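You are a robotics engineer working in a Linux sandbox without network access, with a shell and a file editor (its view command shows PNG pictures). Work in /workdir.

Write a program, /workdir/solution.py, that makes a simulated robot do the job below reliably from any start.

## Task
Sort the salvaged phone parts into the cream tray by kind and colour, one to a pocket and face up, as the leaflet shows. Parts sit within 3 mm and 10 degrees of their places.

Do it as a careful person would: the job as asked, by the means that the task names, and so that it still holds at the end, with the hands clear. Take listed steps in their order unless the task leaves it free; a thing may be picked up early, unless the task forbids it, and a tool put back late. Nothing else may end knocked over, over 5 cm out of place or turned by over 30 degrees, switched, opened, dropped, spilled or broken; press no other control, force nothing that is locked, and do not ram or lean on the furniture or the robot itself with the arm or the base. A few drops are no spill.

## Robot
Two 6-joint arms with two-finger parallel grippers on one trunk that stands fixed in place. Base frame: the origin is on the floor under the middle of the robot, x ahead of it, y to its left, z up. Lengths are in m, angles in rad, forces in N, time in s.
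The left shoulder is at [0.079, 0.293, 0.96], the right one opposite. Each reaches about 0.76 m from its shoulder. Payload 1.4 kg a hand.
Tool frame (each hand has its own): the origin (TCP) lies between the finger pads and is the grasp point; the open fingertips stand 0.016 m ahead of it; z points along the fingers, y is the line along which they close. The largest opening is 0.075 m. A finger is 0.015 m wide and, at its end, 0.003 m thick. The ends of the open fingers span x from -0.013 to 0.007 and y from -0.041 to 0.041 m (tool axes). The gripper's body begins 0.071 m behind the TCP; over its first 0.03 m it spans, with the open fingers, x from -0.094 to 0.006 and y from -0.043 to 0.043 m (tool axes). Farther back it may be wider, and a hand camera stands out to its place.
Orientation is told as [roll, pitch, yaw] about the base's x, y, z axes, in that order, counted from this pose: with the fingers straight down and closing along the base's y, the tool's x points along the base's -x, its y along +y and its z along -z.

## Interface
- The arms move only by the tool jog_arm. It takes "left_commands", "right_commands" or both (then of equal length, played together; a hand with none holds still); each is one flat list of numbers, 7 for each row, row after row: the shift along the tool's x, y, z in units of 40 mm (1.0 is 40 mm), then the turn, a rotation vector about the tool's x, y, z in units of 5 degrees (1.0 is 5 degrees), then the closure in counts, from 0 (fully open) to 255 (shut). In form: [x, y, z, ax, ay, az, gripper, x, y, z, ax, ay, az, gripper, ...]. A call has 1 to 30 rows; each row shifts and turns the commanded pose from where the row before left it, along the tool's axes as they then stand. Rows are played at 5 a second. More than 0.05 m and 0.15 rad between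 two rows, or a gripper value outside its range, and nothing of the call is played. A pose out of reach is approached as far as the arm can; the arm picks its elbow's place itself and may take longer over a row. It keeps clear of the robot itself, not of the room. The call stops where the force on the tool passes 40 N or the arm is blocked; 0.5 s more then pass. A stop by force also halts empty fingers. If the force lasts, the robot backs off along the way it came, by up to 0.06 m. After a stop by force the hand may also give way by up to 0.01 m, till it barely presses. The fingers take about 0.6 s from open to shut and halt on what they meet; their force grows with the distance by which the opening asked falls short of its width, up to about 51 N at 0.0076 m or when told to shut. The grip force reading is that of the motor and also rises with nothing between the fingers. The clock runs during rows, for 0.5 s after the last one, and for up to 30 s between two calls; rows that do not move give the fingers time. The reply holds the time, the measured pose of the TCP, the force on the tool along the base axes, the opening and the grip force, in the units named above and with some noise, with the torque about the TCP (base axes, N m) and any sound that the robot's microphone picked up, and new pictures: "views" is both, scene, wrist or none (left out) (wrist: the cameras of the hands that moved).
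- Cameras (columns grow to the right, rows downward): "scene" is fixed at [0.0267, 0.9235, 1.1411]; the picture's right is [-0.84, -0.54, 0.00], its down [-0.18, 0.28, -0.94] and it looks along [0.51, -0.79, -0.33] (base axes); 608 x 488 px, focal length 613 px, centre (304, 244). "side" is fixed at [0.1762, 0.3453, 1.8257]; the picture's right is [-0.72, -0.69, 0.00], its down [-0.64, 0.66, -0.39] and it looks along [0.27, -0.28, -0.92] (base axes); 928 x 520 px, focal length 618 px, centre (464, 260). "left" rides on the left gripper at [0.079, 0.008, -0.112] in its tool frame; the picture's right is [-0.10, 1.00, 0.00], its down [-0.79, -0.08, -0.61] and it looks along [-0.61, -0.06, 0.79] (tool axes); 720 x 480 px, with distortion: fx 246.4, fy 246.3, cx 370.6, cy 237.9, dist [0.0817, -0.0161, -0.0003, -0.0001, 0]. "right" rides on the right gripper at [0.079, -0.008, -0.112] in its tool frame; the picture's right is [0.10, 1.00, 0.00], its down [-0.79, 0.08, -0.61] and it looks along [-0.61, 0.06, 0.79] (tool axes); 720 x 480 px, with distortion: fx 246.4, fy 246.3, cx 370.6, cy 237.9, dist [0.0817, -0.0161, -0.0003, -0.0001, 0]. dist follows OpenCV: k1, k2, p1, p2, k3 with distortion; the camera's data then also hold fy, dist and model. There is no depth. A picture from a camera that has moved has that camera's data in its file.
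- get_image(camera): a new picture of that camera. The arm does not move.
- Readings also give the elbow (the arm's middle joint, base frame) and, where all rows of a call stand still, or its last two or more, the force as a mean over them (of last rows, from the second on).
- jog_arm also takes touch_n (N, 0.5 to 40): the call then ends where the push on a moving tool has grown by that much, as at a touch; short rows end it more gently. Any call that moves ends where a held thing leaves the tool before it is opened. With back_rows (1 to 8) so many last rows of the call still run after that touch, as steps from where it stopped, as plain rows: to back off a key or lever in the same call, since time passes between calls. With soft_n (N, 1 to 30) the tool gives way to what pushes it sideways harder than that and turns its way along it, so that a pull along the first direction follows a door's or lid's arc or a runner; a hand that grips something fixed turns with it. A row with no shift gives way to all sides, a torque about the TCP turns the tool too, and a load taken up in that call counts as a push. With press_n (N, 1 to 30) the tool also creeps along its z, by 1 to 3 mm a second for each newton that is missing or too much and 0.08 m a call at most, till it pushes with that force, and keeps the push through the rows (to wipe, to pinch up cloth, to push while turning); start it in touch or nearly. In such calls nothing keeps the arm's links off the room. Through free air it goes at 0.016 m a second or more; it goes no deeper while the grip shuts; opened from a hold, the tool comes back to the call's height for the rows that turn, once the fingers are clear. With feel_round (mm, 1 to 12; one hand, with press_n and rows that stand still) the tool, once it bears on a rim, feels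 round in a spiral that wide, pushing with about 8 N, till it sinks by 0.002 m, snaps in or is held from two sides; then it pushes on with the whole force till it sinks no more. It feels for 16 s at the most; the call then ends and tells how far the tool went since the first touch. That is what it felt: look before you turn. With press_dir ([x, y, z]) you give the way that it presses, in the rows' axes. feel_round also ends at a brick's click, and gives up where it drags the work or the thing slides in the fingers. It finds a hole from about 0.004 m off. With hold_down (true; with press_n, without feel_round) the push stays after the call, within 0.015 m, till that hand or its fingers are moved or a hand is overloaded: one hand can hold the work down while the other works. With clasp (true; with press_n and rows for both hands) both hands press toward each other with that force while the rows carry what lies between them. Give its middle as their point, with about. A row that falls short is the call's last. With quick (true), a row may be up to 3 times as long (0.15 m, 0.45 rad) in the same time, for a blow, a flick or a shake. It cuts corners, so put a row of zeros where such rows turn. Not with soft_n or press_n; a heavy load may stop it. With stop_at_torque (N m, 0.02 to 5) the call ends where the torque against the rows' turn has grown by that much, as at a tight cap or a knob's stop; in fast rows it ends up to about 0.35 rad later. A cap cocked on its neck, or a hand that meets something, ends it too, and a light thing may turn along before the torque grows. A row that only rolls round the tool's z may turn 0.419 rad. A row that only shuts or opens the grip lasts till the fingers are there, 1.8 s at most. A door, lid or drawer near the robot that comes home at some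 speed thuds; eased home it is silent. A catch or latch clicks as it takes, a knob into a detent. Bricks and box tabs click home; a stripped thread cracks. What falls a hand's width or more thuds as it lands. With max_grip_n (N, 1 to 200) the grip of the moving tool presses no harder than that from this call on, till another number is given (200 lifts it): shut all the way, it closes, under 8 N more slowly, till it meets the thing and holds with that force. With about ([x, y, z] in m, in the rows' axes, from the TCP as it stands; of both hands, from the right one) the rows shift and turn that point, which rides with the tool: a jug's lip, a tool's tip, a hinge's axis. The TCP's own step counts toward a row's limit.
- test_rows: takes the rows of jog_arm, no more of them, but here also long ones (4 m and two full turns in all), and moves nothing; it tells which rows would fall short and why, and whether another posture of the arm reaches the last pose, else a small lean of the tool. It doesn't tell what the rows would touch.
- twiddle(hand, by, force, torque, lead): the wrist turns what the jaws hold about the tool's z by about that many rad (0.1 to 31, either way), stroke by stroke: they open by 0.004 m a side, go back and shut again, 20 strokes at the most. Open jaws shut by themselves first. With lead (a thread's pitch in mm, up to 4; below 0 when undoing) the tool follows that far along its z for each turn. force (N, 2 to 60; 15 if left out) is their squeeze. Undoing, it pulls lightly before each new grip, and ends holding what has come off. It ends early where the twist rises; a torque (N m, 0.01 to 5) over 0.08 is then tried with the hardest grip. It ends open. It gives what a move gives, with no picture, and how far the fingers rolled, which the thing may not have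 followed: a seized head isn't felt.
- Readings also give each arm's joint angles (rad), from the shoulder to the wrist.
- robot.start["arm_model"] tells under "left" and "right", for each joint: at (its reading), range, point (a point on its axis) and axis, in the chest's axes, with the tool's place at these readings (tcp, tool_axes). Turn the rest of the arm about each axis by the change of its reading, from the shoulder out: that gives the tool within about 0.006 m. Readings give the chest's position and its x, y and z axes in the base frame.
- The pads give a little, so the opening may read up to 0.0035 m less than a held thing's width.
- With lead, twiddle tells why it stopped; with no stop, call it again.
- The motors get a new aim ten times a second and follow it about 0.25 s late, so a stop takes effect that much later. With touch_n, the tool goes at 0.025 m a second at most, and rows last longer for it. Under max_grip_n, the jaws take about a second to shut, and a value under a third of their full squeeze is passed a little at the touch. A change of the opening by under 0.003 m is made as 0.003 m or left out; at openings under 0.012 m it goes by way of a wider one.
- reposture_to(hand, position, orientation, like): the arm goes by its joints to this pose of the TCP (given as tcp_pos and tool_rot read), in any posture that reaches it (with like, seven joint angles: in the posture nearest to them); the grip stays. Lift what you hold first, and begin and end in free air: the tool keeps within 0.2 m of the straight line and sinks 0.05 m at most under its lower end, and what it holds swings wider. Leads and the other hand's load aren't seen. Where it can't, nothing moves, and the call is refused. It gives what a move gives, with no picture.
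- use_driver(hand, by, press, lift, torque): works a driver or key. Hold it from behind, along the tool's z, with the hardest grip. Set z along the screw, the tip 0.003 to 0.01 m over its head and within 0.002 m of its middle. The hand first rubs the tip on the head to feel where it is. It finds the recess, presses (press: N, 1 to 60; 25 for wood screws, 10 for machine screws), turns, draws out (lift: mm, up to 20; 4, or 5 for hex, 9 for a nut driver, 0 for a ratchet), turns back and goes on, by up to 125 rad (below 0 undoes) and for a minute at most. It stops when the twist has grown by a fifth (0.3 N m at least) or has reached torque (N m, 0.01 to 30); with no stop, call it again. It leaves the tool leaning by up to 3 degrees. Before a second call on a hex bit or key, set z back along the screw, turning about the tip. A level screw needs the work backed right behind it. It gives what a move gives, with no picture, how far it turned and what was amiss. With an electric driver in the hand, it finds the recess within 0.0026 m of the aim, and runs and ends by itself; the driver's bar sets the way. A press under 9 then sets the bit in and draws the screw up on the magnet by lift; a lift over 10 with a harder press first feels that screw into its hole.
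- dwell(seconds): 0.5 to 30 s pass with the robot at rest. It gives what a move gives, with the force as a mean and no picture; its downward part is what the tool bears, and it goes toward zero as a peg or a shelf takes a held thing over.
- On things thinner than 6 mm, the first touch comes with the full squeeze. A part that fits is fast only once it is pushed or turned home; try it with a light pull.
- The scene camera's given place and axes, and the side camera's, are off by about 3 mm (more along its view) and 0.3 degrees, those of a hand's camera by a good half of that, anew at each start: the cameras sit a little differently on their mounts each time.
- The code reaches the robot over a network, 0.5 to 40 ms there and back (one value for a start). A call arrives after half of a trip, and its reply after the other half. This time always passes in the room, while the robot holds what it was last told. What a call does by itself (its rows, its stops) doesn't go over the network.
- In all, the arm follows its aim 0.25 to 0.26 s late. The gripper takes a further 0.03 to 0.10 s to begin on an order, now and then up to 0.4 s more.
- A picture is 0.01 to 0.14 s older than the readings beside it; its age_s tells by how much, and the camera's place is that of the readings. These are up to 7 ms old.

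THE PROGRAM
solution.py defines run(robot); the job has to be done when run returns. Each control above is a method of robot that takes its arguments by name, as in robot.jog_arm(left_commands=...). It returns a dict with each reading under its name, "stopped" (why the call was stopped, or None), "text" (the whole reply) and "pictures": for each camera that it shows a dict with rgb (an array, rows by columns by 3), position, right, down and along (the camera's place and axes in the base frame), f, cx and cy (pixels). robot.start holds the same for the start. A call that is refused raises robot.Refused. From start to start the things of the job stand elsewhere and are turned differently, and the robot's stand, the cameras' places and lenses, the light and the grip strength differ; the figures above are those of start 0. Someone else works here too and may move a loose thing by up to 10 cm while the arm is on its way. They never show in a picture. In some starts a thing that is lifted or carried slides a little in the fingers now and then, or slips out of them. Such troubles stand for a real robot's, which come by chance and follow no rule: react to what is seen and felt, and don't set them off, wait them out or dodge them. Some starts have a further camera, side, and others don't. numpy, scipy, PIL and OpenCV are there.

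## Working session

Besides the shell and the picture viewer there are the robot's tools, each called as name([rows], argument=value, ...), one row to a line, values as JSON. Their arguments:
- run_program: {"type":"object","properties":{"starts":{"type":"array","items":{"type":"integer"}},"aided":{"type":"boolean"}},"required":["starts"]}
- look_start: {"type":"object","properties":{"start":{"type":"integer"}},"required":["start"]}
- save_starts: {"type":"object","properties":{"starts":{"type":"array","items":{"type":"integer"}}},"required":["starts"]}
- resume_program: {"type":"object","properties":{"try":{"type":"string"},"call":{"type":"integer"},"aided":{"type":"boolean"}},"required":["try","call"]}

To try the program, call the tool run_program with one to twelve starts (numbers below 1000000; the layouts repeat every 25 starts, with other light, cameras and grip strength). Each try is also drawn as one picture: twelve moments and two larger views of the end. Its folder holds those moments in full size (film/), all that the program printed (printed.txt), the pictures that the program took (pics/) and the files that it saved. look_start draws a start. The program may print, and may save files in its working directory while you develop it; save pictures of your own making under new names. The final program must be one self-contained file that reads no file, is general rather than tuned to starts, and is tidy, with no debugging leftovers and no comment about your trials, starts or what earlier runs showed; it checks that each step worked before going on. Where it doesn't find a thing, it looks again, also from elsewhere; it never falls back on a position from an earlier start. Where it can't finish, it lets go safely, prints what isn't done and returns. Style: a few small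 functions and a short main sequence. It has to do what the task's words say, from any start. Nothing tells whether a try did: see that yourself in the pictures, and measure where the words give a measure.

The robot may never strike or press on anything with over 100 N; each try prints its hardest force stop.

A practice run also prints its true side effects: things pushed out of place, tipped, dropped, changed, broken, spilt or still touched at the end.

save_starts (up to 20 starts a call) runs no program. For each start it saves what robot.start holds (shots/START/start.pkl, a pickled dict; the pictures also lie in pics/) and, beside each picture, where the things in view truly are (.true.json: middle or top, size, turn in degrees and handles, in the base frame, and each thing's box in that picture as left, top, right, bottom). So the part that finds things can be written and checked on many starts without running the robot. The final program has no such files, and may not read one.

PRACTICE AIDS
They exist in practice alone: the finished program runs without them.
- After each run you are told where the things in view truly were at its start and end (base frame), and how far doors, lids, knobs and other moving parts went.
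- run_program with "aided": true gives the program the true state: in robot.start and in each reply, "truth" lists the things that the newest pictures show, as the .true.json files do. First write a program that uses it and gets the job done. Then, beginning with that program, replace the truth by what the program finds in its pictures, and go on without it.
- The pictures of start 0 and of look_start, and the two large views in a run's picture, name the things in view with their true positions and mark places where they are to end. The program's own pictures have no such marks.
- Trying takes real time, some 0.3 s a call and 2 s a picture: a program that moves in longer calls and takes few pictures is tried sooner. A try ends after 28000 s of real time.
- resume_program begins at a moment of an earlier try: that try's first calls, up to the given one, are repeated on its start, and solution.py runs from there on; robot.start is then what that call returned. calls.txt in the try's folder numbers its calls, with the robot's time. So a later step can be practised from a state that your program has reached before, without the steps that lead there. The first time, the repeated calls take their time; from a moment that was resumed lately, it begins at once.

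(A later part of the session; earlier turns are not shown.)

run_program(starts=[142,145,146,147,148,150,152,153,154,155,156,199])

```text
start 142: the program ran to its end; ended at 1528 s after 782 calls; force stops 0; side effects: none; picture: runs/045_start142/film.png
truly, at the start (base frame, m): charge port board middle [0.558, -0.448, 0.732], turned 71.0 degrees; charge port board middle [0.623, -0.457, 0.732], turned -114.0 degrees; charge port board middle [0.513, 0.323, 0.732], turned 98.0 degrees; charge port board middle [0.575, 0.319, 0.732], turned 98.0 degrees; charge port board middle [0.512, 0.231, 0.732], turned -87.0 degrees; charge port board middle [0.39, 0.329, 0.732], turned -99.0 degrees; dual sim holder middle [0.508, -0.348, 0.731], turned -99.0 degrees; dual sim holder middle [0.575, -0.357, 0.731], turned 83.0 degrees; dual sim holder middle [0.497, -0.441, 0.731], turned 80.0 degrees; dual sim holder middle [0.332, 0.332, 0.731], turned -114.0 degrees; dual sim holder middle [0.637, -0.365, 0.731], turned -108.0 degrees; dual sim holder middle [0.568, 0.228, 0.731], turned 72.0 degrees; camera bezel middle [0.391, -0.333, 0.731], turned -116.0 degrees; camera module middle [0.499, 0.271, 0.727], turned 68.0 degrees; camera bezel middle [0.375, -0.424, 0.731], turned -85.0 degrees; camera module middle [0.436, -0.363, 0.727], turned 79.0 degrees
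truly, at the end (base frame, m): charge port board middle [0.567, 0.059, 0.729], turned -90.0 degrees; charge port board middle [0.528, 0.06, 0.729], turned -90.0 degrees; charge port board middle [0.528, -0.041, 0.729], turned -94.0 degrees; charge port board middle [0.567, -0.04, 0.729], turned -90.0 degrees; charge port board middle [0.566, -0.142, 0.729], turned -90.0 degrees; charge port board middle [0.527, -0.141, 0.729], turned -91.0 degrees; dual sim holder middle [0.472, -0.106, 0.728], turned -92.0 degrees; dual sim holder middle [0.472, -0.165, 0.728], turned -89.0 degrees; dual sim holder middle [0.437, -0.106, 0.728], turned -90.0 degrees; dual sim holder middle [0.437, -0.165, 0.728], turned -89.0 degrees; dual sim holder middle [0.403, -0.106, 0.728], turned -89.0 degrees; dual sim holder middle [0.402, -0.165, 0.728], turned -91.0 degrees; camera bezel middle [0.411, 0.002, 0.728], turned -89.0 degrees; camera module middle [0.461, 0.056, 0.731], turned 90.0 degrees; camera bezel middle [0.41, -0.044, 0.728], turned -91.0 degrees; camera module middle [0.411, 0.056, 0.731], turned -90.0 degrees
Trouble with a green board: it did not get there.
Trouble with a red holder: it did not get there.
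Trouble with a red holder: it is not there.
All parts are in their pockets.

start 145: the program ran to its end; ended at 1368 s after 743 calls; force stops 0; side effects: none; picture: runs/045_start145/film.png
truly, at the start (base frame, m): charge port board middle [0.545, -0.327, 0.732], turned 80.0 degrees; charge port board middle [0.609, -0.325, 0.732], turned -104.0 degrees; charge port board middle [0.569, 0.36, 0.732], turned 94.0 degrees; charge port board middle [0.631, 0.353, 0.732], turned 94.0 degrees; charge port board middle [0.562, 0.269, 0.732], turned -91.0 degrees; charge port board middle [0.446, 0.374, 0.732], turned -103.0 degrees; dual sim holder middle [0.478, -0.237, 0.731], turned -90.0 degrees; dual sim holder middle [0.546, -0.235, 0.731], turned 93.0 degrees; dual sim holder middle [0.483, -0.33, 0.731], turned 90.0 degrees; dual sim holder middle [0.388, 0.381, 0.731], turned -118.0 degrees; dual sim holder middle [0.608, -0.232, 0.731], turned -99.0 degrees; dual sim holder middle [0.618, 0.262, 0.731], turned 68.0 degrees; camera bezel middle [0.36, -0.242, 0.731], turned -106.0 degrees; camera module middle [0.428, 0.399, 0.727], turned 157.0 degrees; camera bezel middle [0.359, -0.334, 0.731], turned -76.0 degrees; camera module middle [0.498, -0.442, 0.724], turned 66.0 degrees
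truly, at the end (base frame, m): charge port board middle [0.578, 0.11, 0.729], turned -89.0 degrees; charge port board middle [0.615, 0.11, 0.729], turned -90.0 degrees; charge port board middle [0.578, 0.01, 0.729], turned -92.0 degrees; charge port board middle [0.616, 0.01, 0.729], turned -91.0 degrees; charge port board middle [0.616, -0.09, 0.729], turned -88.0 degrees; charge port board middle [0.576, -0.091, 0.729], turned -90.0 degrees; dual sim holder middle [0.522, -0.114, 0.728], turned -93.0 degrees; dual sim holder middle [0.522, -0.055, 0.728], turned -92.0 degrees; dual sim holder middle [0.488, -0.055, 0.728], turned -90.0 degrees; dual sim holder middle [0.487, -0.114, 0.728], turned -90.0 degrees; dual sim holder middle [0.452, -0.055, 0.728], turned -93.0 degrees; dual sim holder middle [0.452, -0.114, 0.728], turned -88.0 degrees; camera bezel middle [0.462, 0.053, 0.728], turned -91.0 degrees; camera module middle [0.46, 0.145, 0.731], turned 91.0 degrees; camera bezel middle [0.461, 0.007, 0.728], turned -90.0 degrees; camera module middle [0.462, 0.107, 0.731], turned 179.0 degrees
Trouble with a module: the fingers missed it.
All parts are in their pockets.

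start 146: the program ran to its end; ended at 1376 s after 778 calls; force stops 0; side effects: none; picture: runs/045_start146/film.png
truly, at the start (base frame, m): charge port board middle [0.514, -0.317, 0.732], turned 72.0 degrees; charge port board middle [0.578, -0.324, 0.732], turned -113.0 degrees; charge port board middle [0.508, 0.399, 0.732], turned 94.0 degrees; charge port board middle [0.57, 0.392, 0.732], turned 95.0 degrees; charge port board middle [0.502, 0.308, 0.732], turned -90.0 degrees; charge port board middle [0.386, 0.412, 0.732], turned -102.0 degrees; dual sim holder middle [0.461, -0.218, 0.731], turned -98.0 degrees; dual sim holder middle [0.528, -0.226, 0.731], turned 85.0 degrees; dual sim holder middle [0.452, -0.312, 0.731], turned 81.0 degrees; dual sim holder middle [0.327, 0.419, 0.731], turned -117.0 degrees; dual sim holder middle [0.59, -0.232, 0.731], turned -107.0 degrees; dual sim holder middle [0.558, 0.301, 0.731], turned 69.0 degrees; camera bezel middle [0.344, -0.207, 0.731], turned -114.0 degrees; camera module middle [0.332, 0.146, 0.724], turned -164.0 degrees; camera bezel middle [0.329, -0.297, 0.731], turned -84.0 degrees; camera module middle [0.523, -0.347, 0.727], turned 41.0 degrees
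truly, at the end (base frame, m): charge port board middle [0.566, 0.16, 0.729], turned -90.0 degrees; charge port board middle [0.527, 0.16, 0.729], turned -91.0 degrees; charge port board middle [0.527, 0.059, 0.729], turned -92.0 degrees; charge port board middle [0.566, 0.06, 0.729], turned -88.0 degrees; charge port board middle [0.566, -0.041, 0.729], turned -90.0 degrees; charge port board middle [0.528, -0.04, 0.729], turned -90.0 degrees; dual sim holder middle [0.472, -0.005, 0.728], turned -91.0 degrees; dual sim holder middle [0.472, -0.064, 0.728], turned -91.0 degrees; dual sim holder middle [0.437, -0.005, 0.728], turned -90.0 degrees; dual sim holder middle [0.437, -0.064, 0.728], turned -88.0 degrees; dual sim holder middle [0.403, -0.005, 0.728], turned -90.0 degrees; dual sim holder middle [0.402, -0.065, 0.728], turned -92.0 degrees; camera bezel middle [0.412, 0.102, 0.728], turned 6.0 degrees; camera module middle [0.462, 0.195, 0.731], turned -90.0 degrees; camera bezel middle [0.412, 0.056, 0.728], turned 4.0 degrees; camera module middle [0.41, 0.157, 0.731], turned 90.0 degrees
All parts are in their pockets.

start 147: the program ran to its end; ended at 1484 s after 788 calls; force stops 0; side effects: none; picture: runs/045_start147/film.png
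truly, at the start (base frame, m): charge port board middle [0.608, -0.348, 0.732], turned 78.0 degrees; charge port board middle [0.673, -0.349, 0.732], turned -107.0 degrees; charge port board middle [0.571, 0.368, 0.732], turned 101.0 degrees; charge port board middle [0.634, 0.368, 0.732], turned 101.0 degrees; charge port board middle [0.576, 0.276, 0.732], turned -84.0 degrees; charge port board middle [0.448, 0.367, 0.732], turned -96.0 degrees; dual sim holder middle [0.545, -0.256, 0.731], turned -92.0 degrees; dual sim holder middle [0.613, -0.256, 0.731], turned 91.0 degrees; dual sim holder middle [0.547, -0.349, 0.731], turned 87.0 degrees; dual sim holder middle [0.39, 0.367, 0.731], turned -111.0 degrees; dual sim holder middle [0.676, -0.256, 0.731], turned -101.0 degrees; dual sim holder middle [0.632, 0.276, 0.731], turned 75.0 degrees; camera bezel middle [0.428, -0.256, 0.731], turned -108.0 degrees; camera module middle [0.633, 0.267, 0.736], turned -79.0 degrees; camera bezel middle [0.423, -0.348, 0.731], turned -78.0 degrees; camera module middle [0.639, -0.222, 0.727], turned -104.0 degrees
truly, at the end (base frame, m): charge port board middle [0.616, 0.11, 0.729], turned -91.0 degrees; charge port board middle [0.578, 0.109, 0.729], turned -90.0 degrees; charge port board middle [0.577, 0.009, 0.729], turned -92.0 degrees; charge port board middle [0.617, 0.01, 0.729], turned -90.0 degrees; charge port board middle [0.617, -0.09, 0.729], turned -90.0 degrees; charge port board middle [0.578, -0.09, 0.729], turned -92.0 degrees; dual sim holder middle [0.523, -0.055, 0.728], turned -90.0 degrees; dual sim holder middle [0.522, -0.115, 0.728], turned -92.0 degrees; dual sim holder middle [0.487, -0.056, 0.728], turned -91.0 degrees; dual sim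 holder middle [0.488, -0.114, 0.728], turned -90.0 degrees; dual sim holder middle [0.452, -0.055, 0.728], turned -88.0 degrees; dual sim holder middle [0.452, -0.115, 0.728], turned -90.0 degrees; camera bezel middle [0.461, 0.053, 0.728], turned -89.0 degrees; camera module middle [0.46, 0.145, 0.731], turned -91.0 degrees; camera bezel middle [0.461, 0.007, 0.728], turned 0.0 degrees; camera module middle [0.461, 0.108, 0.731], turned 0.0 degrees
Trouble with a purple holder: it slipped.
Trouble with a module: it is not there.
All parts are in their pockets.

start 148: the program ran to its end; ended at 1324 s after 742 calls; force stops 0; side effects: none; picture: runs/045_start148/film.png
truly, at the start (base frame, m): charge port board middle [0.513, -0.299, 0.732], turned 68.0 degrees; charge port board middle [0.577, -0.31, 0.732], turned -117.0 degrees; charge port board middle [0.489, 0.469, 0.732], turned 106.0 degrees; charge port board middle [0.551, 0.475, 0.732], turned 106.0 degrees; charge port board middle [0.502, 0.378, 0.732], turned -79.0 degrees; charge port board middle [0.366, 0.457, 0.732], turned -91.0 degrees; dual sim holder middle [0.468, -0.197, 0.731], turned -102.0 degrees; dual sim holder middle [0.534, -0.209, 0.731], turned 81.0 degrees; dual sim holder middle [0.452, -0.289, 0.731], turned 77.0 degrees; dual sim holder middle [0.308, 0.452, 0.731], turned -105.0 degrees; dual sim holder middle [0.596, -0.219, 0.731], turned -111.0 degrees; dual sim holder middle [0.557, 0.383, 0.731], turned 80.0 degrees; camera bezel middle [0.351, -0.177, 0.731], turned -118.0 degrees; camera module middle [0.576, 0.409, 0.727], turned -12.0 degrees; camera bezel middle [0.331, -0.266, 0.731], turned -88.0 degrees; camera module middle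 [0.613, -0.249, 0.727], turned -2.0 degrees
truly, at the end (base frame, m): charge port board middle [0.515, 0.21, 0.729], turned -89.0 degrees; charge port board middle [0.476, 0.21, 0.729], turned -90.0 degrees; charge port board middle [0.515, 0.11, 0.729], turned -92.0 degrees; charge port board middle [0.476, 0.11, 0.729], turned -91.0 degrees; charge port board middle [0.514, 0.01, 0.729], turned -90.0 degrees; charge port board middle [0.476, 0.01, 0.729], turned -90.0 degrees; dual sim holder middle [0.422, 0.045, 0.728], turned -89.0 degrees; dual sim holder middle [0.421, -0.014, 0.728], turned -89.0 degrees; dual sim holder middle [0.386, 0.044, 0.728], turned -91.0 degrees; dual sim holder middle [0.386, -0.014, 0.728], turned -87.0 degrees; dual sim holder middle [0.351, 0.045, 0.728], turned -91.0 degrees; dual sim holder middle [0.351, -0.014, 0.728], turned -89.0 degrees; camera bezel middle [0.411, 0.107, 0.728], turned -90.0 degrees; camera module middle [0.412, 0.207, 0.731], turned -90.0 degrees; camera bezel middle [0.359, 0.108, 0.728], turned 2.0 degrees; camera module middle [0.36, 0.207, 0.731], turned 89.0 degrees
Trouble with a blue board: it did not get there.
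All parts are in their pockets.

start 150: the program ran to its end; ended at 1188 s after 658 calls; force stops 0; side effects: none; picture: runs/045_start150/film.png
truly, at the start (base frame, m): charge port board middle [0.572, -0.245, 0.732], turned 81.0 degrees; charge port board middle [0.637, -0.241, 0.732], turned -103.0 degrees; charge port board middle [0.596, 0.468, 0.732], turned 106.0 degrees; charge port board middle [0.658, 0.474, 0.732], turned 106.0 degrees; charge port board middle [0.609, 0.378, 0.732], turned -79.0 degrees; charge port board middle [0.473, 0.456, 0.732], turned -91.0 degrees; dual sim holder middle [0.504, -0.156, 0.731], turned -89.0 degrees; dual sim holder middle [0.571, -0.152, 0.731], turned 94.0 degrees; dual sim holder middle [0.51, -0.249, 0.731], turned 91.0 degrees; dual sim holder middle [0.415, 0.451, 0.731], turned -105.0 degrees; dual sim holder middle [0.634, -0.149, 0.731], turned -98.0 degrees; dual sim holder middle [0.664, 0.383, 0.731], turned 80.0 degrees; camera bezel middle [0.386, -0.163, 0.731], turned -105.0 degrees; camera module middle [0.347, 0.237, 0.724], turned -137.0 degrees; camera bezel middle [0.387, -0.255, 0.731], turned -75.0 degrees; camera module middle [0.349, 0.106, 0.724], turned 101.0 degrees
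truly, at the end (base frame, m): charge port board middle [0.578, 0.21, 0.729], turned -90.0 degrees; charge port board middle [0.616, 0.21, 0.729], turned -90.0 degrees; charge port board middle [0.616, 0.11, 0.729], turned -89.0 degrees; charge port board middle [0.577, 0.11, 0.729], turned -91.0 degrees; charge port board middle [0.616, 0.01, 0.729], turned -90.0 degrees; charge port board middle [0.578, 0.009, 0.729], turned -92.0 degrees; dual sim holder middle [0.522, 0.046, 0.728], turned -90.0 degrees; dual sim holder middle [0.522, -0.014, 0.728], turned -90.0 degrees; dual sim holder middle [0.487, 0.045, 0.728], turned -88.0 degrees; dual sim holder middle [0.487, -0.014, 0.728], turned -89.0 degrees; dual sim holder middle [0.453, 0.046, 0.728], turned -89.0 degrees; dual sim holder middle [0.452, -0.015, 0.728], turned -90.0 degrees; camera bezel middle [0.46, 0.153, 0.728], turned -89.0 degrees; camera module middle [0.511, 0.207, 0.731], turned -90.0 degrees; camera bezel middle [0.461, 0.106, 0.728], turned -1.0 degrees; camera module middle [0.462, 0.245, 0.731], turned 90.0 degrees
All parts are in their pockets.

start 152: the program ran to its end; ended at 1531 s after 819 calls; force stops 0; side effects: none; picture: runs/045_start152/film.png
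truly, at the start (base frame, m): charge port board middle [0.53, -0.329, 0.732], turned 84.0 degrees; charge port board middle [0.595, -0.323, 0.732], turned -101.0 degrees; charge port board middle [0.532, 0.406, 0.732], turned 99.0 degrees; charge port board middle [0.595, 0.404, 0.732], turned 100.0 degrees; charge port board middle [0.534, 0.314, 0.732], turned -85.0 degrees; charge port board middle [0.409, 0.408, 0.732], turned -97.0 degrees; dual sim holder middle [0.459, -0.243, 0.731], turned -87.0 degrees; dual sim holder middle [0.526, -0.237, 0.731], turned 96.0 degrees; dual sim holder middle [0.469, -0.336, 0.731], turned 93.0 degrees; dual sim holder middle [0.351, 0.409, 0.731], turned -112.0 degrees; dual sim holder middle [0.588, -0.231, 0.731], turned -95.0 degrees; dual sim holder middle [0.59, 0.312, 0.731], turned 74.0 degrees; camera bezel middle [0.342, -0.254, 0.731], turned -103.0 degrees; camera module middle [0.458, 0.478, 0.724], turned 172.0 degrees; camera bezel middle [0.345, -0.346, 0.731], turned -73.0 degrees; camera module middle [0.388, -0.396, 0.726], turned 177.0 degrees
truly, at the end (base frame, m): charge port board middle [0.527, 0.16, 0.729], turned -91.0 degrees; charge port board middle [0.566, 0.159, 0.729], turned -90.0 degrees; charge port board middle [0.526, 0.06, 0.729], turned -90.0 degrees; charge port board middle [0.567, 0.06, 0.729], turned -93.0 degrees; charge port board middle [0.566, -0.041, 0.729], turned -91.0 degrees; charge port board middle [0.528, -0.04, 0.729], turned -93.0 degrees; dual sim holder middle [0.471, -0.064, 0.728], turned -91.0 degrees; dual sim holder middle [0.472, -0.005, 0.728], turned -90.0 degrees; dual sim holder middle [0.437, -0.005, 0.728], turned -90.0 degrees; dual sim holder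 middle [0.436, -0.065, 0.728], turned -92.0 degrees; dual sim holder middle [0.401, -0.005, 0.728], turned -91.0 degrees; dual sim holder middle [0.401, -0.065, 0.728], turned -90.0 degrees; camera bezel middle [0.411, 0.103, 0.728], turned 1.0 degrees; camera module middle [0.412, 0.157, 0.731], turned 179.0 degrees; camera bezel middle [0.411, 0.057, 0.728], turned -1.0 degrees; camera bezel middle [0.461, 0.103, 0.728], turned -91.0 degrees
Trouble with a module: it is not there.
All parts are in their pockets.

start 153: the program ran to its end; ended at 1480 s after 790 calls; force stops 0; side effects: none; picture: runs/045_start153/film.png
truly, at the start (base frame, m): charge port board middle [0.569, -0.235, 0.732], turned 81.0 degrees; charge port board middle [0.634, -0.232, 0.732], turned -103.0 degrees; charge port board middle [0.597, 0.449, 0.732], turned 95.0 degrees; charge port board middle [0.659, 0.443, 0.732], turned 96.0 degrees; charge port board middle [0.593, 0.357, 0.732], turned -89.0 degrees; charge port board middle [0.474, 0.459, 0.732], turned -101.0 degrees; dual sim holder middle [0.501, -0.146, 0.731], turned -89.0 degrees; dual sim holder middle [0.568, -0.143, 0.731], turned 94.0 degrees; dual sim holder middle [0.507, -0.24, 0.731], turned 91.0 degrees; dual sim holder middle [0.416, 0.465, 0.731], turned -116.0 degrees; dual sim holder middle [0.631, -0.139, 0.731], turned -98.0 degrees; dual sim holder middle [0.648, 0.352, 0.731], turned 70.0 degrees; camera bezel middle [0.383, -0.153, 0.731], turned -105.0 degrees; camera module middle [0.356, 0.113, 0.724], turned -147.0 degrees; camera bezel middle [0.384, -0.245, 0.731], turned -75.0 degrees; camera module middle [0.515, -0.339, 0.724], turned 147.0 degrees
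truly, at the end (base frame, m): charge port board middle [0.578, 0.21, 0.729], turned -89.0 degrees; charge port board middle [0.616, 0.209, 0.729], turned -90.0 degrees; charge port board middle [0.578, 0.11, 0.729], turned -89.0 degrees; charge port board middle [0.616, 0.109, 0.729], turned -90.0 degrees; charge port board middle [0.616, 0.01, 0.729], turned -89.0 degrees; charge port board middle [0.577, 0.01, 0.729], turned -94.0 degrees; dual sim holder middle [0.522, 0.045, 0.728], turned -90.0 degrees; dual sim holder middle [0.522, -0.014, 0.728], turned -87.0 degrees; dual sim holder middle [0.486, 0.045, 0.728], turned -89.0 degrees; dual sim holder middle [0.487, -0.014, 0.728], turned -89.0 degrees; dual sim holder middle [0.452, 0.045, 0.728], turned -92.0 degrees; dual sim holder middle [0.452, -0.014, 0.728], turned -88.0 degrees; camera bezel middle [0.462, 0.153, 0.728], turned -88.0 degrees; camera module middle [0.511, 0.207, 0.731], turned -90.0 degrees; camera bezel middle [0.46, 0.106, 0.728], turned -89.0 degrees; camera module middle [0.461, 0.207, 0.731], turned -91.0 degrees
Trouble with a purple holder: it did not get there.
Trouble with a bezel: it did not get there.
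Trouble with a bezel: the fingers missed it.
Trouble with a module: the fingers missed it.
All parts are in their pockets.

start 154: the program ran to its end; ended at 1336 s after 722 calls; force stops 0; side effects: none; picture: runs/045_start154/film.png
truly, at the start (base frame, m): charge port board middle [0.492, -0.302, 0.732], turned 78.0 degrees; charge port board middle [0.557, -0.303, 0.732], turned -107.0 degrees; charge port board middle [0.545, 0.417, 0.732], turned 102.0 degrees; charge port board middle [0.608, 0.419, 0.732], turned 103.0 degrees; charge port board middle [0.553, 0.326, 0.732], turned -82.0 degrees; charge port board middle [0.422, 0.412, 0.732], turned -94.0 degrees; dual sim holder middle [0.43, -0.21, 0.731], turned -92.0 degrees; dual sim holder middle [0.497, -0.21, 0.731], turned 91.0 degrees; dual sim holder middle [0.43, -0.303, 0.731], turned 87.0 degrees; dual sim holder middle [0.364, 0.41, 0.731], turned -109.0 degrees; dual sim holder middle [0.56, -0.21, 0.731], turned -101.0 degrees; dual sim holder middle [0.609, 0.327, 0.731], turned 77.0 degrees; camera bezel middle [0.312, -0.21, 0.731], turned -108.0 degrees; camera module middle [0.259, 0.433, 0.724], turned 19.0 degrees; camera bezel middle [0.307, -0.301, 0.731], turned -78.0 degrees; camera module middle [0.715, -0.222, 0.724], turned 130.0 degrees
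truly, at the end (base frame, m): charge port board middle [0.399, 0.188, 0.729], turned -107.0 degrees; charge port board middle [0.436, 0.177, 0.729], turned -107.0 degrees; charge port board middle [0.408, 0.082, 0.729], turned -107.0 degrees; charge port board middle [0.371, 0.093, 0.729], turned -106.0 degrees; charge port board middle [0.379, -0.014, 0.729], turned -106.0 degrees; charge port board middle [0.342, -0.003, 0.729], turned -106.0 degrees; dual sim holder middle [0.283, -0.01, 0.728], turned -107.0 degrees; dual sim holder middle [0.299, 0.046, 0.728], turned -107.0 degrees; dual sim holder middle [0.266, 0.056, 0.728], turned -106.0 degrees; dual sim holder middle [0.248, -0.001, 0.728], turned -107.0 degrees; dual sim holder middle [0.232, 0.066, 0.728], turned -108.0 degrees; dual sim holder middle [0.215, 0.009, 0.728], turned -107.0 degrees; camera bezel middle [0.271, 0.167, 0.728], turned -17.0 degrees; camera module middle [0.298, 0.257, 0.731], turned -107.0 degrees; camera bezel middle [0.258, 0.124, 0.728], turned -107.0 degrees; camera module middle [0.287, 0.22, 0.731], turned 163.0 degrees
Trouble with a bezel: the hand did not settle.
Trouble with a module: the fingers missed it.
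Trouble with a module: its place has been taken.
All parts are in their pockets.

start 155: the program ran to its end; ended at 1182 s after 673 calls; force stops 0; side effects: none; picture: runs/045_start155/film.png
truly, at the start (base frame, m): charge port board middle [0.554, -0.275, 0.732], turned 77.0 degrees; charge port board middle [0.619, -0.276, 0.732], turned -107.0 degrees; charge port board middle [0.566, 0.428, 0.732], turned 102.0 degrees; charge port board middle [0.629, 0.429, 0.732], turned 102.0 degrees; charge port board middle [0.572, 0.336, 0.732], turned -83.0 degrees; charge port board middle [0.443, 0.425, 0.732], turned -95.0 degrees; dual sim holder middle [0.492, -0.182, 0.731], turned -93.0 degrees; dual sim holder middle [0.56, -0.183, 0.731], turned 90.0 degrees; dual sim holder middle [0.492, -0.276, 0.731], turned 87.0 degrees; dual sim holder middle [0.385, 0.424, 0.731], turned -110.0 degrees; dual sim holder middle [0.623, -0.184, 0.731], turned -102.0 degrees; dual sim holder middle [0.628, 0.337, 0.731], turned 76.0 degrees; camera bezel middle [0.375, -0.181, 0.731], turned -109.0 degrees; camera module middle [0.551, 0.394, 0.727], turned 122.0 degrees; camera bezel middle [0.369, -0.273, 0.731], turned -79.0 degrees; camera module middle [0.295, -0.002, 0.724], turned -12.0 degrees
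truly, at the end (base frame, m): charge port board middle [0.566, 0.159, 0.729], turned -91.0 degrees; charge port board middle [0.527, 0.16, 0.729], turned -91.0 degrees; charge port board middle [0.566, 0.059, 0.729], turned -90.0 degrees; charge port board middle [0.528, 0.06, 0.729], turned -90.0 degrees; charge port board middle [0.567, -0.041, 0.729], turned -90.0 degrees; charge port board middle [0.528, -0.041, 0.729], turned -91.0 degrees; dual sim holder middle [0.472, -0.006, 0.728], turned -91.0 degrees; dual sim holder middle [0.472, -0.064, 0.728], turned -91.0 degrees; dual sim holder middle [0.436, -0.005, 0.728], turned -91.0 degrees; dual sim holder middle [0.436, -0.064, 0.728], turned -89.0 degrees; dual sim holder middle [0.402, -0.006, 0.728], turned -92.0 degrees; dual sim holder middle [0.402, -0.064, 0.728], turned -88.0 degrees; camera bezel middle [0.411, 0.102, 0.728], turned 3.0 degrees; camera module middle [0.41, 0.194, 0.731], turned 89.0 degrees; camera bezel middle [0.411, 0.056, 0.728], turned -1.0 degrees; camera module middle [0.463, 0.156, 0.731], turned 90.0 degrees
All parts are in their pockets.

start 156: the program ran to its end; ended at 1214 s after 687 calls; force stops 0; side effects: none; picture: runs/045_start156/film.png
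truly, at the start (base frame, m): charge port board middle [0.566, -0.266, 0.732], turned 67.0 degrees; charge port board middle [0.629, -0.279, 0.732], turned -118.0 degrees; charge port board middle [0.597, 0.448, 0.732], turned 96.0 degrees; charge port board middle [0.66, 0.443, 0.732], turned 97.0 degrees; charge port board middle [0.595, 0.356, 0.732], turned -88.0 degrees; charge port board middle [0.475, 0.456, 0.732], turned -100.0 degrees; dual sim holder middle [0.522, -0.164, 0.731], turned -103.0 degrees; dual sim holder middle [0.588, -0.177, 0.731], turned 80.0 degrees; dual sim holder middle [0.505, -0.256, 0.731], turned 76.0 degrees; dual sim holder middle [0.416, 0.461, 0.731], turned -115.0 degrees; dual sim holder middle [0.65, -0.189, 0.731], turned -112.0 degrees; dual sim holder middle [0.651, 0.352, 0.731], turned 71.0 degrees; camera bezel middle [0.406, -0.141, 0.731], turned -119.0 degrees; camera module middle [0.496, 0.399, 0.727], turned 82.0 degrees; camera bezel middle [0.384, -0.231, 0.731], turned -89.0 degrees; camera module middle [0.565, -0.129, 0.727], turned 147.0 degrees
truly, at the end (base frame, m): charge port board middle [0.617, 0.21, 0.729], turned -91.0 degrees; charge port board middle [0.577, 0.21, 0.729], turned -90.0 degrees; charge port board middle [0.577, 0.109, 0.729], turned -91.0 degrees; charge port board middle [0.617, 0.11, 0.729], turned -92.0 degrees; charge port board middle [0.616, 0.01, 0.729], turned -89.0 degrees; charge port board middle [0.578, 0.01, 0.729], turned -90.0 degrees; dual sim holder middle [0.521, 0.045, 0.728], turned -89.0 degrees; dual sim holder middle [0.522, -0.014, 0.728], turned -89.0 degrees; dual sim holder middle [0.486, 0.046, 0.728], turned -89.0 degrees; dual sim holder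 middle [0.487, -0.015, 0.728], turned -90.0 degrees; dual sim holder middle [0.453, 0.046, 0.728], turned -90.0 degrees; dual sim holder middle [0.452, -0.014, 0.728], turned -90.0 degrees; camera bezel middle [0.46, 0.153, 0.728], turned -91.0 degrees; camera module middle [0.512, 0.207, 0.731], turned 90.0 degrees; camera bezel middle [0.462, 0.107, 0.728], turned 1.0 degrees; camera module middle [0.462, 0.207, 0.731], turned -179.0 degrees
Trouble with a bezel: it is in its pocket after all.
All parts are in their pockets.

start 199: the program ran to its end; ended at 1691 s after 861 calls; force stops 0; side effects: none; picture: runs/045_start199/film.png
truly, at the start (base frame, m): charge port board middle [0.576, -0.383, 0.732], turned 81.0 degrees; charge port board middle [0.641, -0.381, 0.732], turned -104.0 degrees; charge port board middle [0.565, 0.374, 0.732], turned 102.0 degrees; charge port board middle [0.628, 0.376, 0.732], turned 103.0 degrees; charge port board middle [0.573, 0.282, 0.732], turned -82.0 degrees; charge port board middle [0.442, 0.369, 0.732], turned -94.0 degrees; dual sim holder middle [0.509, -0.293, 0.731], turned -89.0 degrees; dual sim holder middle [0.576, -0.291, 0.731], turned 93.0 degrees; dual sim holder middle [0.514, -0.387, 0.731], turned 90.0 degrees; dual sim holder middle [0.384, 0.368, 0.731], turned -109.0 degrees; dual sim holder middle [0.639, -0.288, 0.731], turned -98.0 degrees; dual sim holder middle [0.629, 0.284, 0.731], turned 77.0 degrees; camera bezel middle [0.391, -0.299, 0.731], turned -106.0 degrees; camera module middle [0.602, 0.394, 0.727], turned 106.0 degrees; camera bezel middle [0.391, -0.391, 0.731], turned -75.0 degrees; camera module middle [0.492, -0.369, 0.73], turned 154.0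 degrees
truly, at the end (base frame, m): charge port board middle [0.577, 0.11, 0.729], turned -88.0 degrees; charge port board middle [0.616, 0.111, 0.729], turned -90.0 degrees; charge port board middle [0.578, 0.01, 0.729], turned -90.0 degrees; charge port board middle [0.616, 0.01, 0.729], turned -89.0 degrees; charge port board middle [0.617, -0.09, 0.729], turned -92.0 degrees; charge port board middle [0.577, -0.09, 0.729], turned -88.0 degrees; dual sim holder middle [0.522, -0.054, 0.728], turned -88.0 degrees; dual sim holder middle [0.522, -0.115, 0.728], turned -91.0 degrees; dual sim holder middle [0.487, -0.055, 0.728], turned -89.0 degrees; dual sim holder middle [0.487, -0.114, 0.728], turned -90.0 degrees; dual sim holder middle [0.452, -0.055, 0.728], turned -88.0 degrees; dual sim holder middle [0.453, -0.114, 0.728], turned -89.0 degrees; camera bezel middle [0.461, 0.053, 0.728], turned -90.0 degrees; camera module middle [0.512, 0.107, 0.731], turned 180.0 degrees; camera bezel middle [0.461, 0.007, 0.728], turned -90.0 degrees; camera module middle [0.461, 0.108, 0.731], turned -91.0 degrees
Trouble with a black board: it did not get there.
Trouble with a module: it did not get there.
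Trouble with a module: the fingers missed it.
All parts are in their pockets.
```

```bash
cd /workdir/dev; ls; wc -l p[0-9]_*.py; python q37.py '045*' 2>&1 | tail -30
```

```text
F016left.pkl
F016right.pkl
F018left.pkl
F018right.pkl
S18.pkl
__pycache__
a.pkl
a1.py
a2.py
a3.py
a4.py
a5.py
a6.py
a7.py
all.py
allviews.pkl
allviews2.pkl
b.pkl
b1.py
b2.py
b3.py
b4.py
bak
build.sh
c.pkl
c1.py
c10.py
c11.py
c12.py
c13.py
c14.py
c15.py
c2.py
c3.py
c4.py
c5.py
c6.py
c7.py
c8.py
c9.py
core.py
core_old.py
corner.py
d0.txt
d1.py
d1.txt
d10.py
d11.py
d12.py
d13.py
d2.py
d3.py
d4.py
d5.py
d6.py
d7.py
d8.py
d9.py
det29.pkl
det35.pkl
det39.pkl
det43.pkl
det45.pkl
det47.pkl
drop.py
e.py
e1.py
e2.py
e3.py
e4.py
e5.py
e6.py
e7.py
e8.py
ed.py
edge.py
f1.py
f2.py
f3.py
f4.py
f5.py
f6.py
f7.py
fits.pkl
flip.py
g1.py
g29.png
g35.png
g39.png
g43.png
g45.png
g47.png
geo.py
h1.py
holders.pkl
hues.pkl
jarm.py
k1.py
k10.py
k11.py
k12.py
k2.py
k3.py
k4.py
k5.py
k6.py
k7.py
k8.py
k9.py
kin.py
l1.py
l10.py
l11.py
l12.py
l13.py
l14.py
l15.py
l16.py
l2.py
l3.py
l4.py
l5.py
l6.py
l7.py
l8.py
l9.py
leaf.png
lib.py
log.py
m1.png
m2.png
m20.py
m21.py
m22.py
m23.py
m24.py
m25.py
m5.png
m6.png
mask_left.png
mask_right.png
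mods.pkl
mods2.pkl
mont.py
n1.py
n2.py
n3.py
n4.py
n5.py
n6.py
nt.sh
o1.txt
o2.txt
p1_geometry.py
p2_vision.py
p3_tray.py
p4_arm.py
p5_scene.py
p6_plan.py
p7_moves.py
q1.py
q10.py
q11.py
q12.py
q13.py
q14.py
q15.py
q2.py
q20.py
q21.py
q22.py
q23.py
q24.py
q25.py
q26.py
q27.py
q28.py
q29.py
q3.py
q30.py
q31.py
q32.py
q33.py
q34.py
q35.py
q36.py
q37.py
q38.py
q39.py
q4.py
q40.py
q41.py
q42.py
q43.py
q44.py
q5.py
q6.py
q7.py
q8.py
q9.py
r1.py
r2.py
r3.py
r4.py
r5.py
r6.py
r7.py
r8.py
replay.py
rot.py
sm.sh
st.py
sub.py
t1.py
t10.py
t11.py
t12.py
t13.py
t2.py
t3.py
t4.py
t5.py
t6.py
t7.py
t8.py
t9.py
trayviews.pkl
truth.py
x_fric.py
x_ik.py
x_main.py
x_reach.py
x_survey.py
xarm.py
  265 p1_geometry.py
  332 p2_vision.py
   58 p3_tray.py
  258 p4_arm.py
  160 p5_scene.py
  144 p6_plan.py
  446 p7_moves.py
 1663 total
   z 045_start148 blue board 4 [-0.8 -0.5  0.5  1.5  2.  18.2] 0.7
   z 045_start153 blue board 3 [ 0.2  0.1  0.5  5.4  0.1 10. ] 0.76
   z 045_start150 green board 4 [-0.6  0.6  0.4  1.8 -1.1 24.6] 0.62
holder 72 mean [ -0.3  -0.    0.5   0.8 -25.5] std [ 0.5  0.4  0.3 15.9 13.7]
   tilt 045_start199 yellow holder 3 [ -0.4   0.3   0.   75.7 -29.9  41.7] 0.59
   tilt 045_start148 purple holder 3 [ -0.4  -0.    0.7  -0.3 -76.6  18.7] 0.71
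   tilt 045_start142 yellow holder 3 [ -0.1  -0.2   0.4   6.6 -53.5  21.1] 0.71
   tilt 045_start146 yellow holder 3 [ -0.5   0.4   1.   23.4 -43.8  41. ] 0.7
   z 045_start146 yellow holder 3 [ -1.    0.5   1.3  14.1 -32.1  11.3] 0.69
   z 045_start199 yellow holder 3 [ -0.8   0.4   1.3  22.5 -21.2  11.9] 0.6
   z 045_start146 purple holder 3 [ 0.5  0.4  1.1 11.  -9.8  6.7] 0.71
   z 045_start145 yellow holder 3 [ -0.1   0.4   1.1   0.9 -29.7   8.9] 0.66
bezel 48 mean [-0.1  0.  -0.3  4.2  7.9] std [ 0.6  0.4  0.2 25.5  7.2]
   tilt 045_start152 bezel 3 [-0.5  0.1 -0.3 62.  20.  -1. ] 0.63
   tilt 045_start156 bezel 3 [ 0.6 -0.2 -0.3 52.3  6.1 38.2] 0.62
   tilt 045_start199 bezel 3 [ 0.3  0.5  0.1 48.7  8.4 33.8] 0.54
   tilt 045_start146 bezel 3 [ 0.5  0.2 -0.1 44.1 14.5 58.2] 0.67
   z 045_start147 bezel 4 [ -0.9  -0.4   0.2 -16.4  -2.3 -13.8] 0.68
   z 045_start154 bezel 4 [-1.1 -0.   0.1 23.3 10.8  8.4] 0.72
   z 045_start199 bezel 3 [ 0.3  0.5  0.1 48.7  8.4 33.8] 0.54
   z 045_start154 bezel 4 [ -0.7   0.6   0.1  11.5  12.  -10.1] 0.61
module 48 mean [  0.2   0.    0.3   7.3 -20.4] std [ 0.7  0.5  0.2 24.6 40.6]
   tilt 045_start152 module 3 [-1.2 -0.5  0.3  3.7 96.1 17.3] 0.59
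   tilt 045_start152 module 3 [ -0.    0.    0.2  12.9 -91.9  -4.4] 0.68
   tilt 045_start153 module 3 [ -0.   -0.9   0.2 -73.4 -55.2 -27.9] 0.75
   tilt 045_start155 module 4 [ 0.5 -0.6  0.  53.8 59.6 17.1] 0.66
   z 045_start150 module 2 [  0.4  -0.4   0.9   4.7 -11.6   2.3] 0.76
   z 045_start150 module 3 [  1.    0.4   0.6  28.8 -27.   32.6] 0.72
   z 045_start145 module 3 [ -0.6  -0.1   0.5  -7.7 -10.4  15.9] 0.67
   z 045_start146 module 3 [  0.9  -1.1   0.5  31.5 -47.    1.6] 0.71
```

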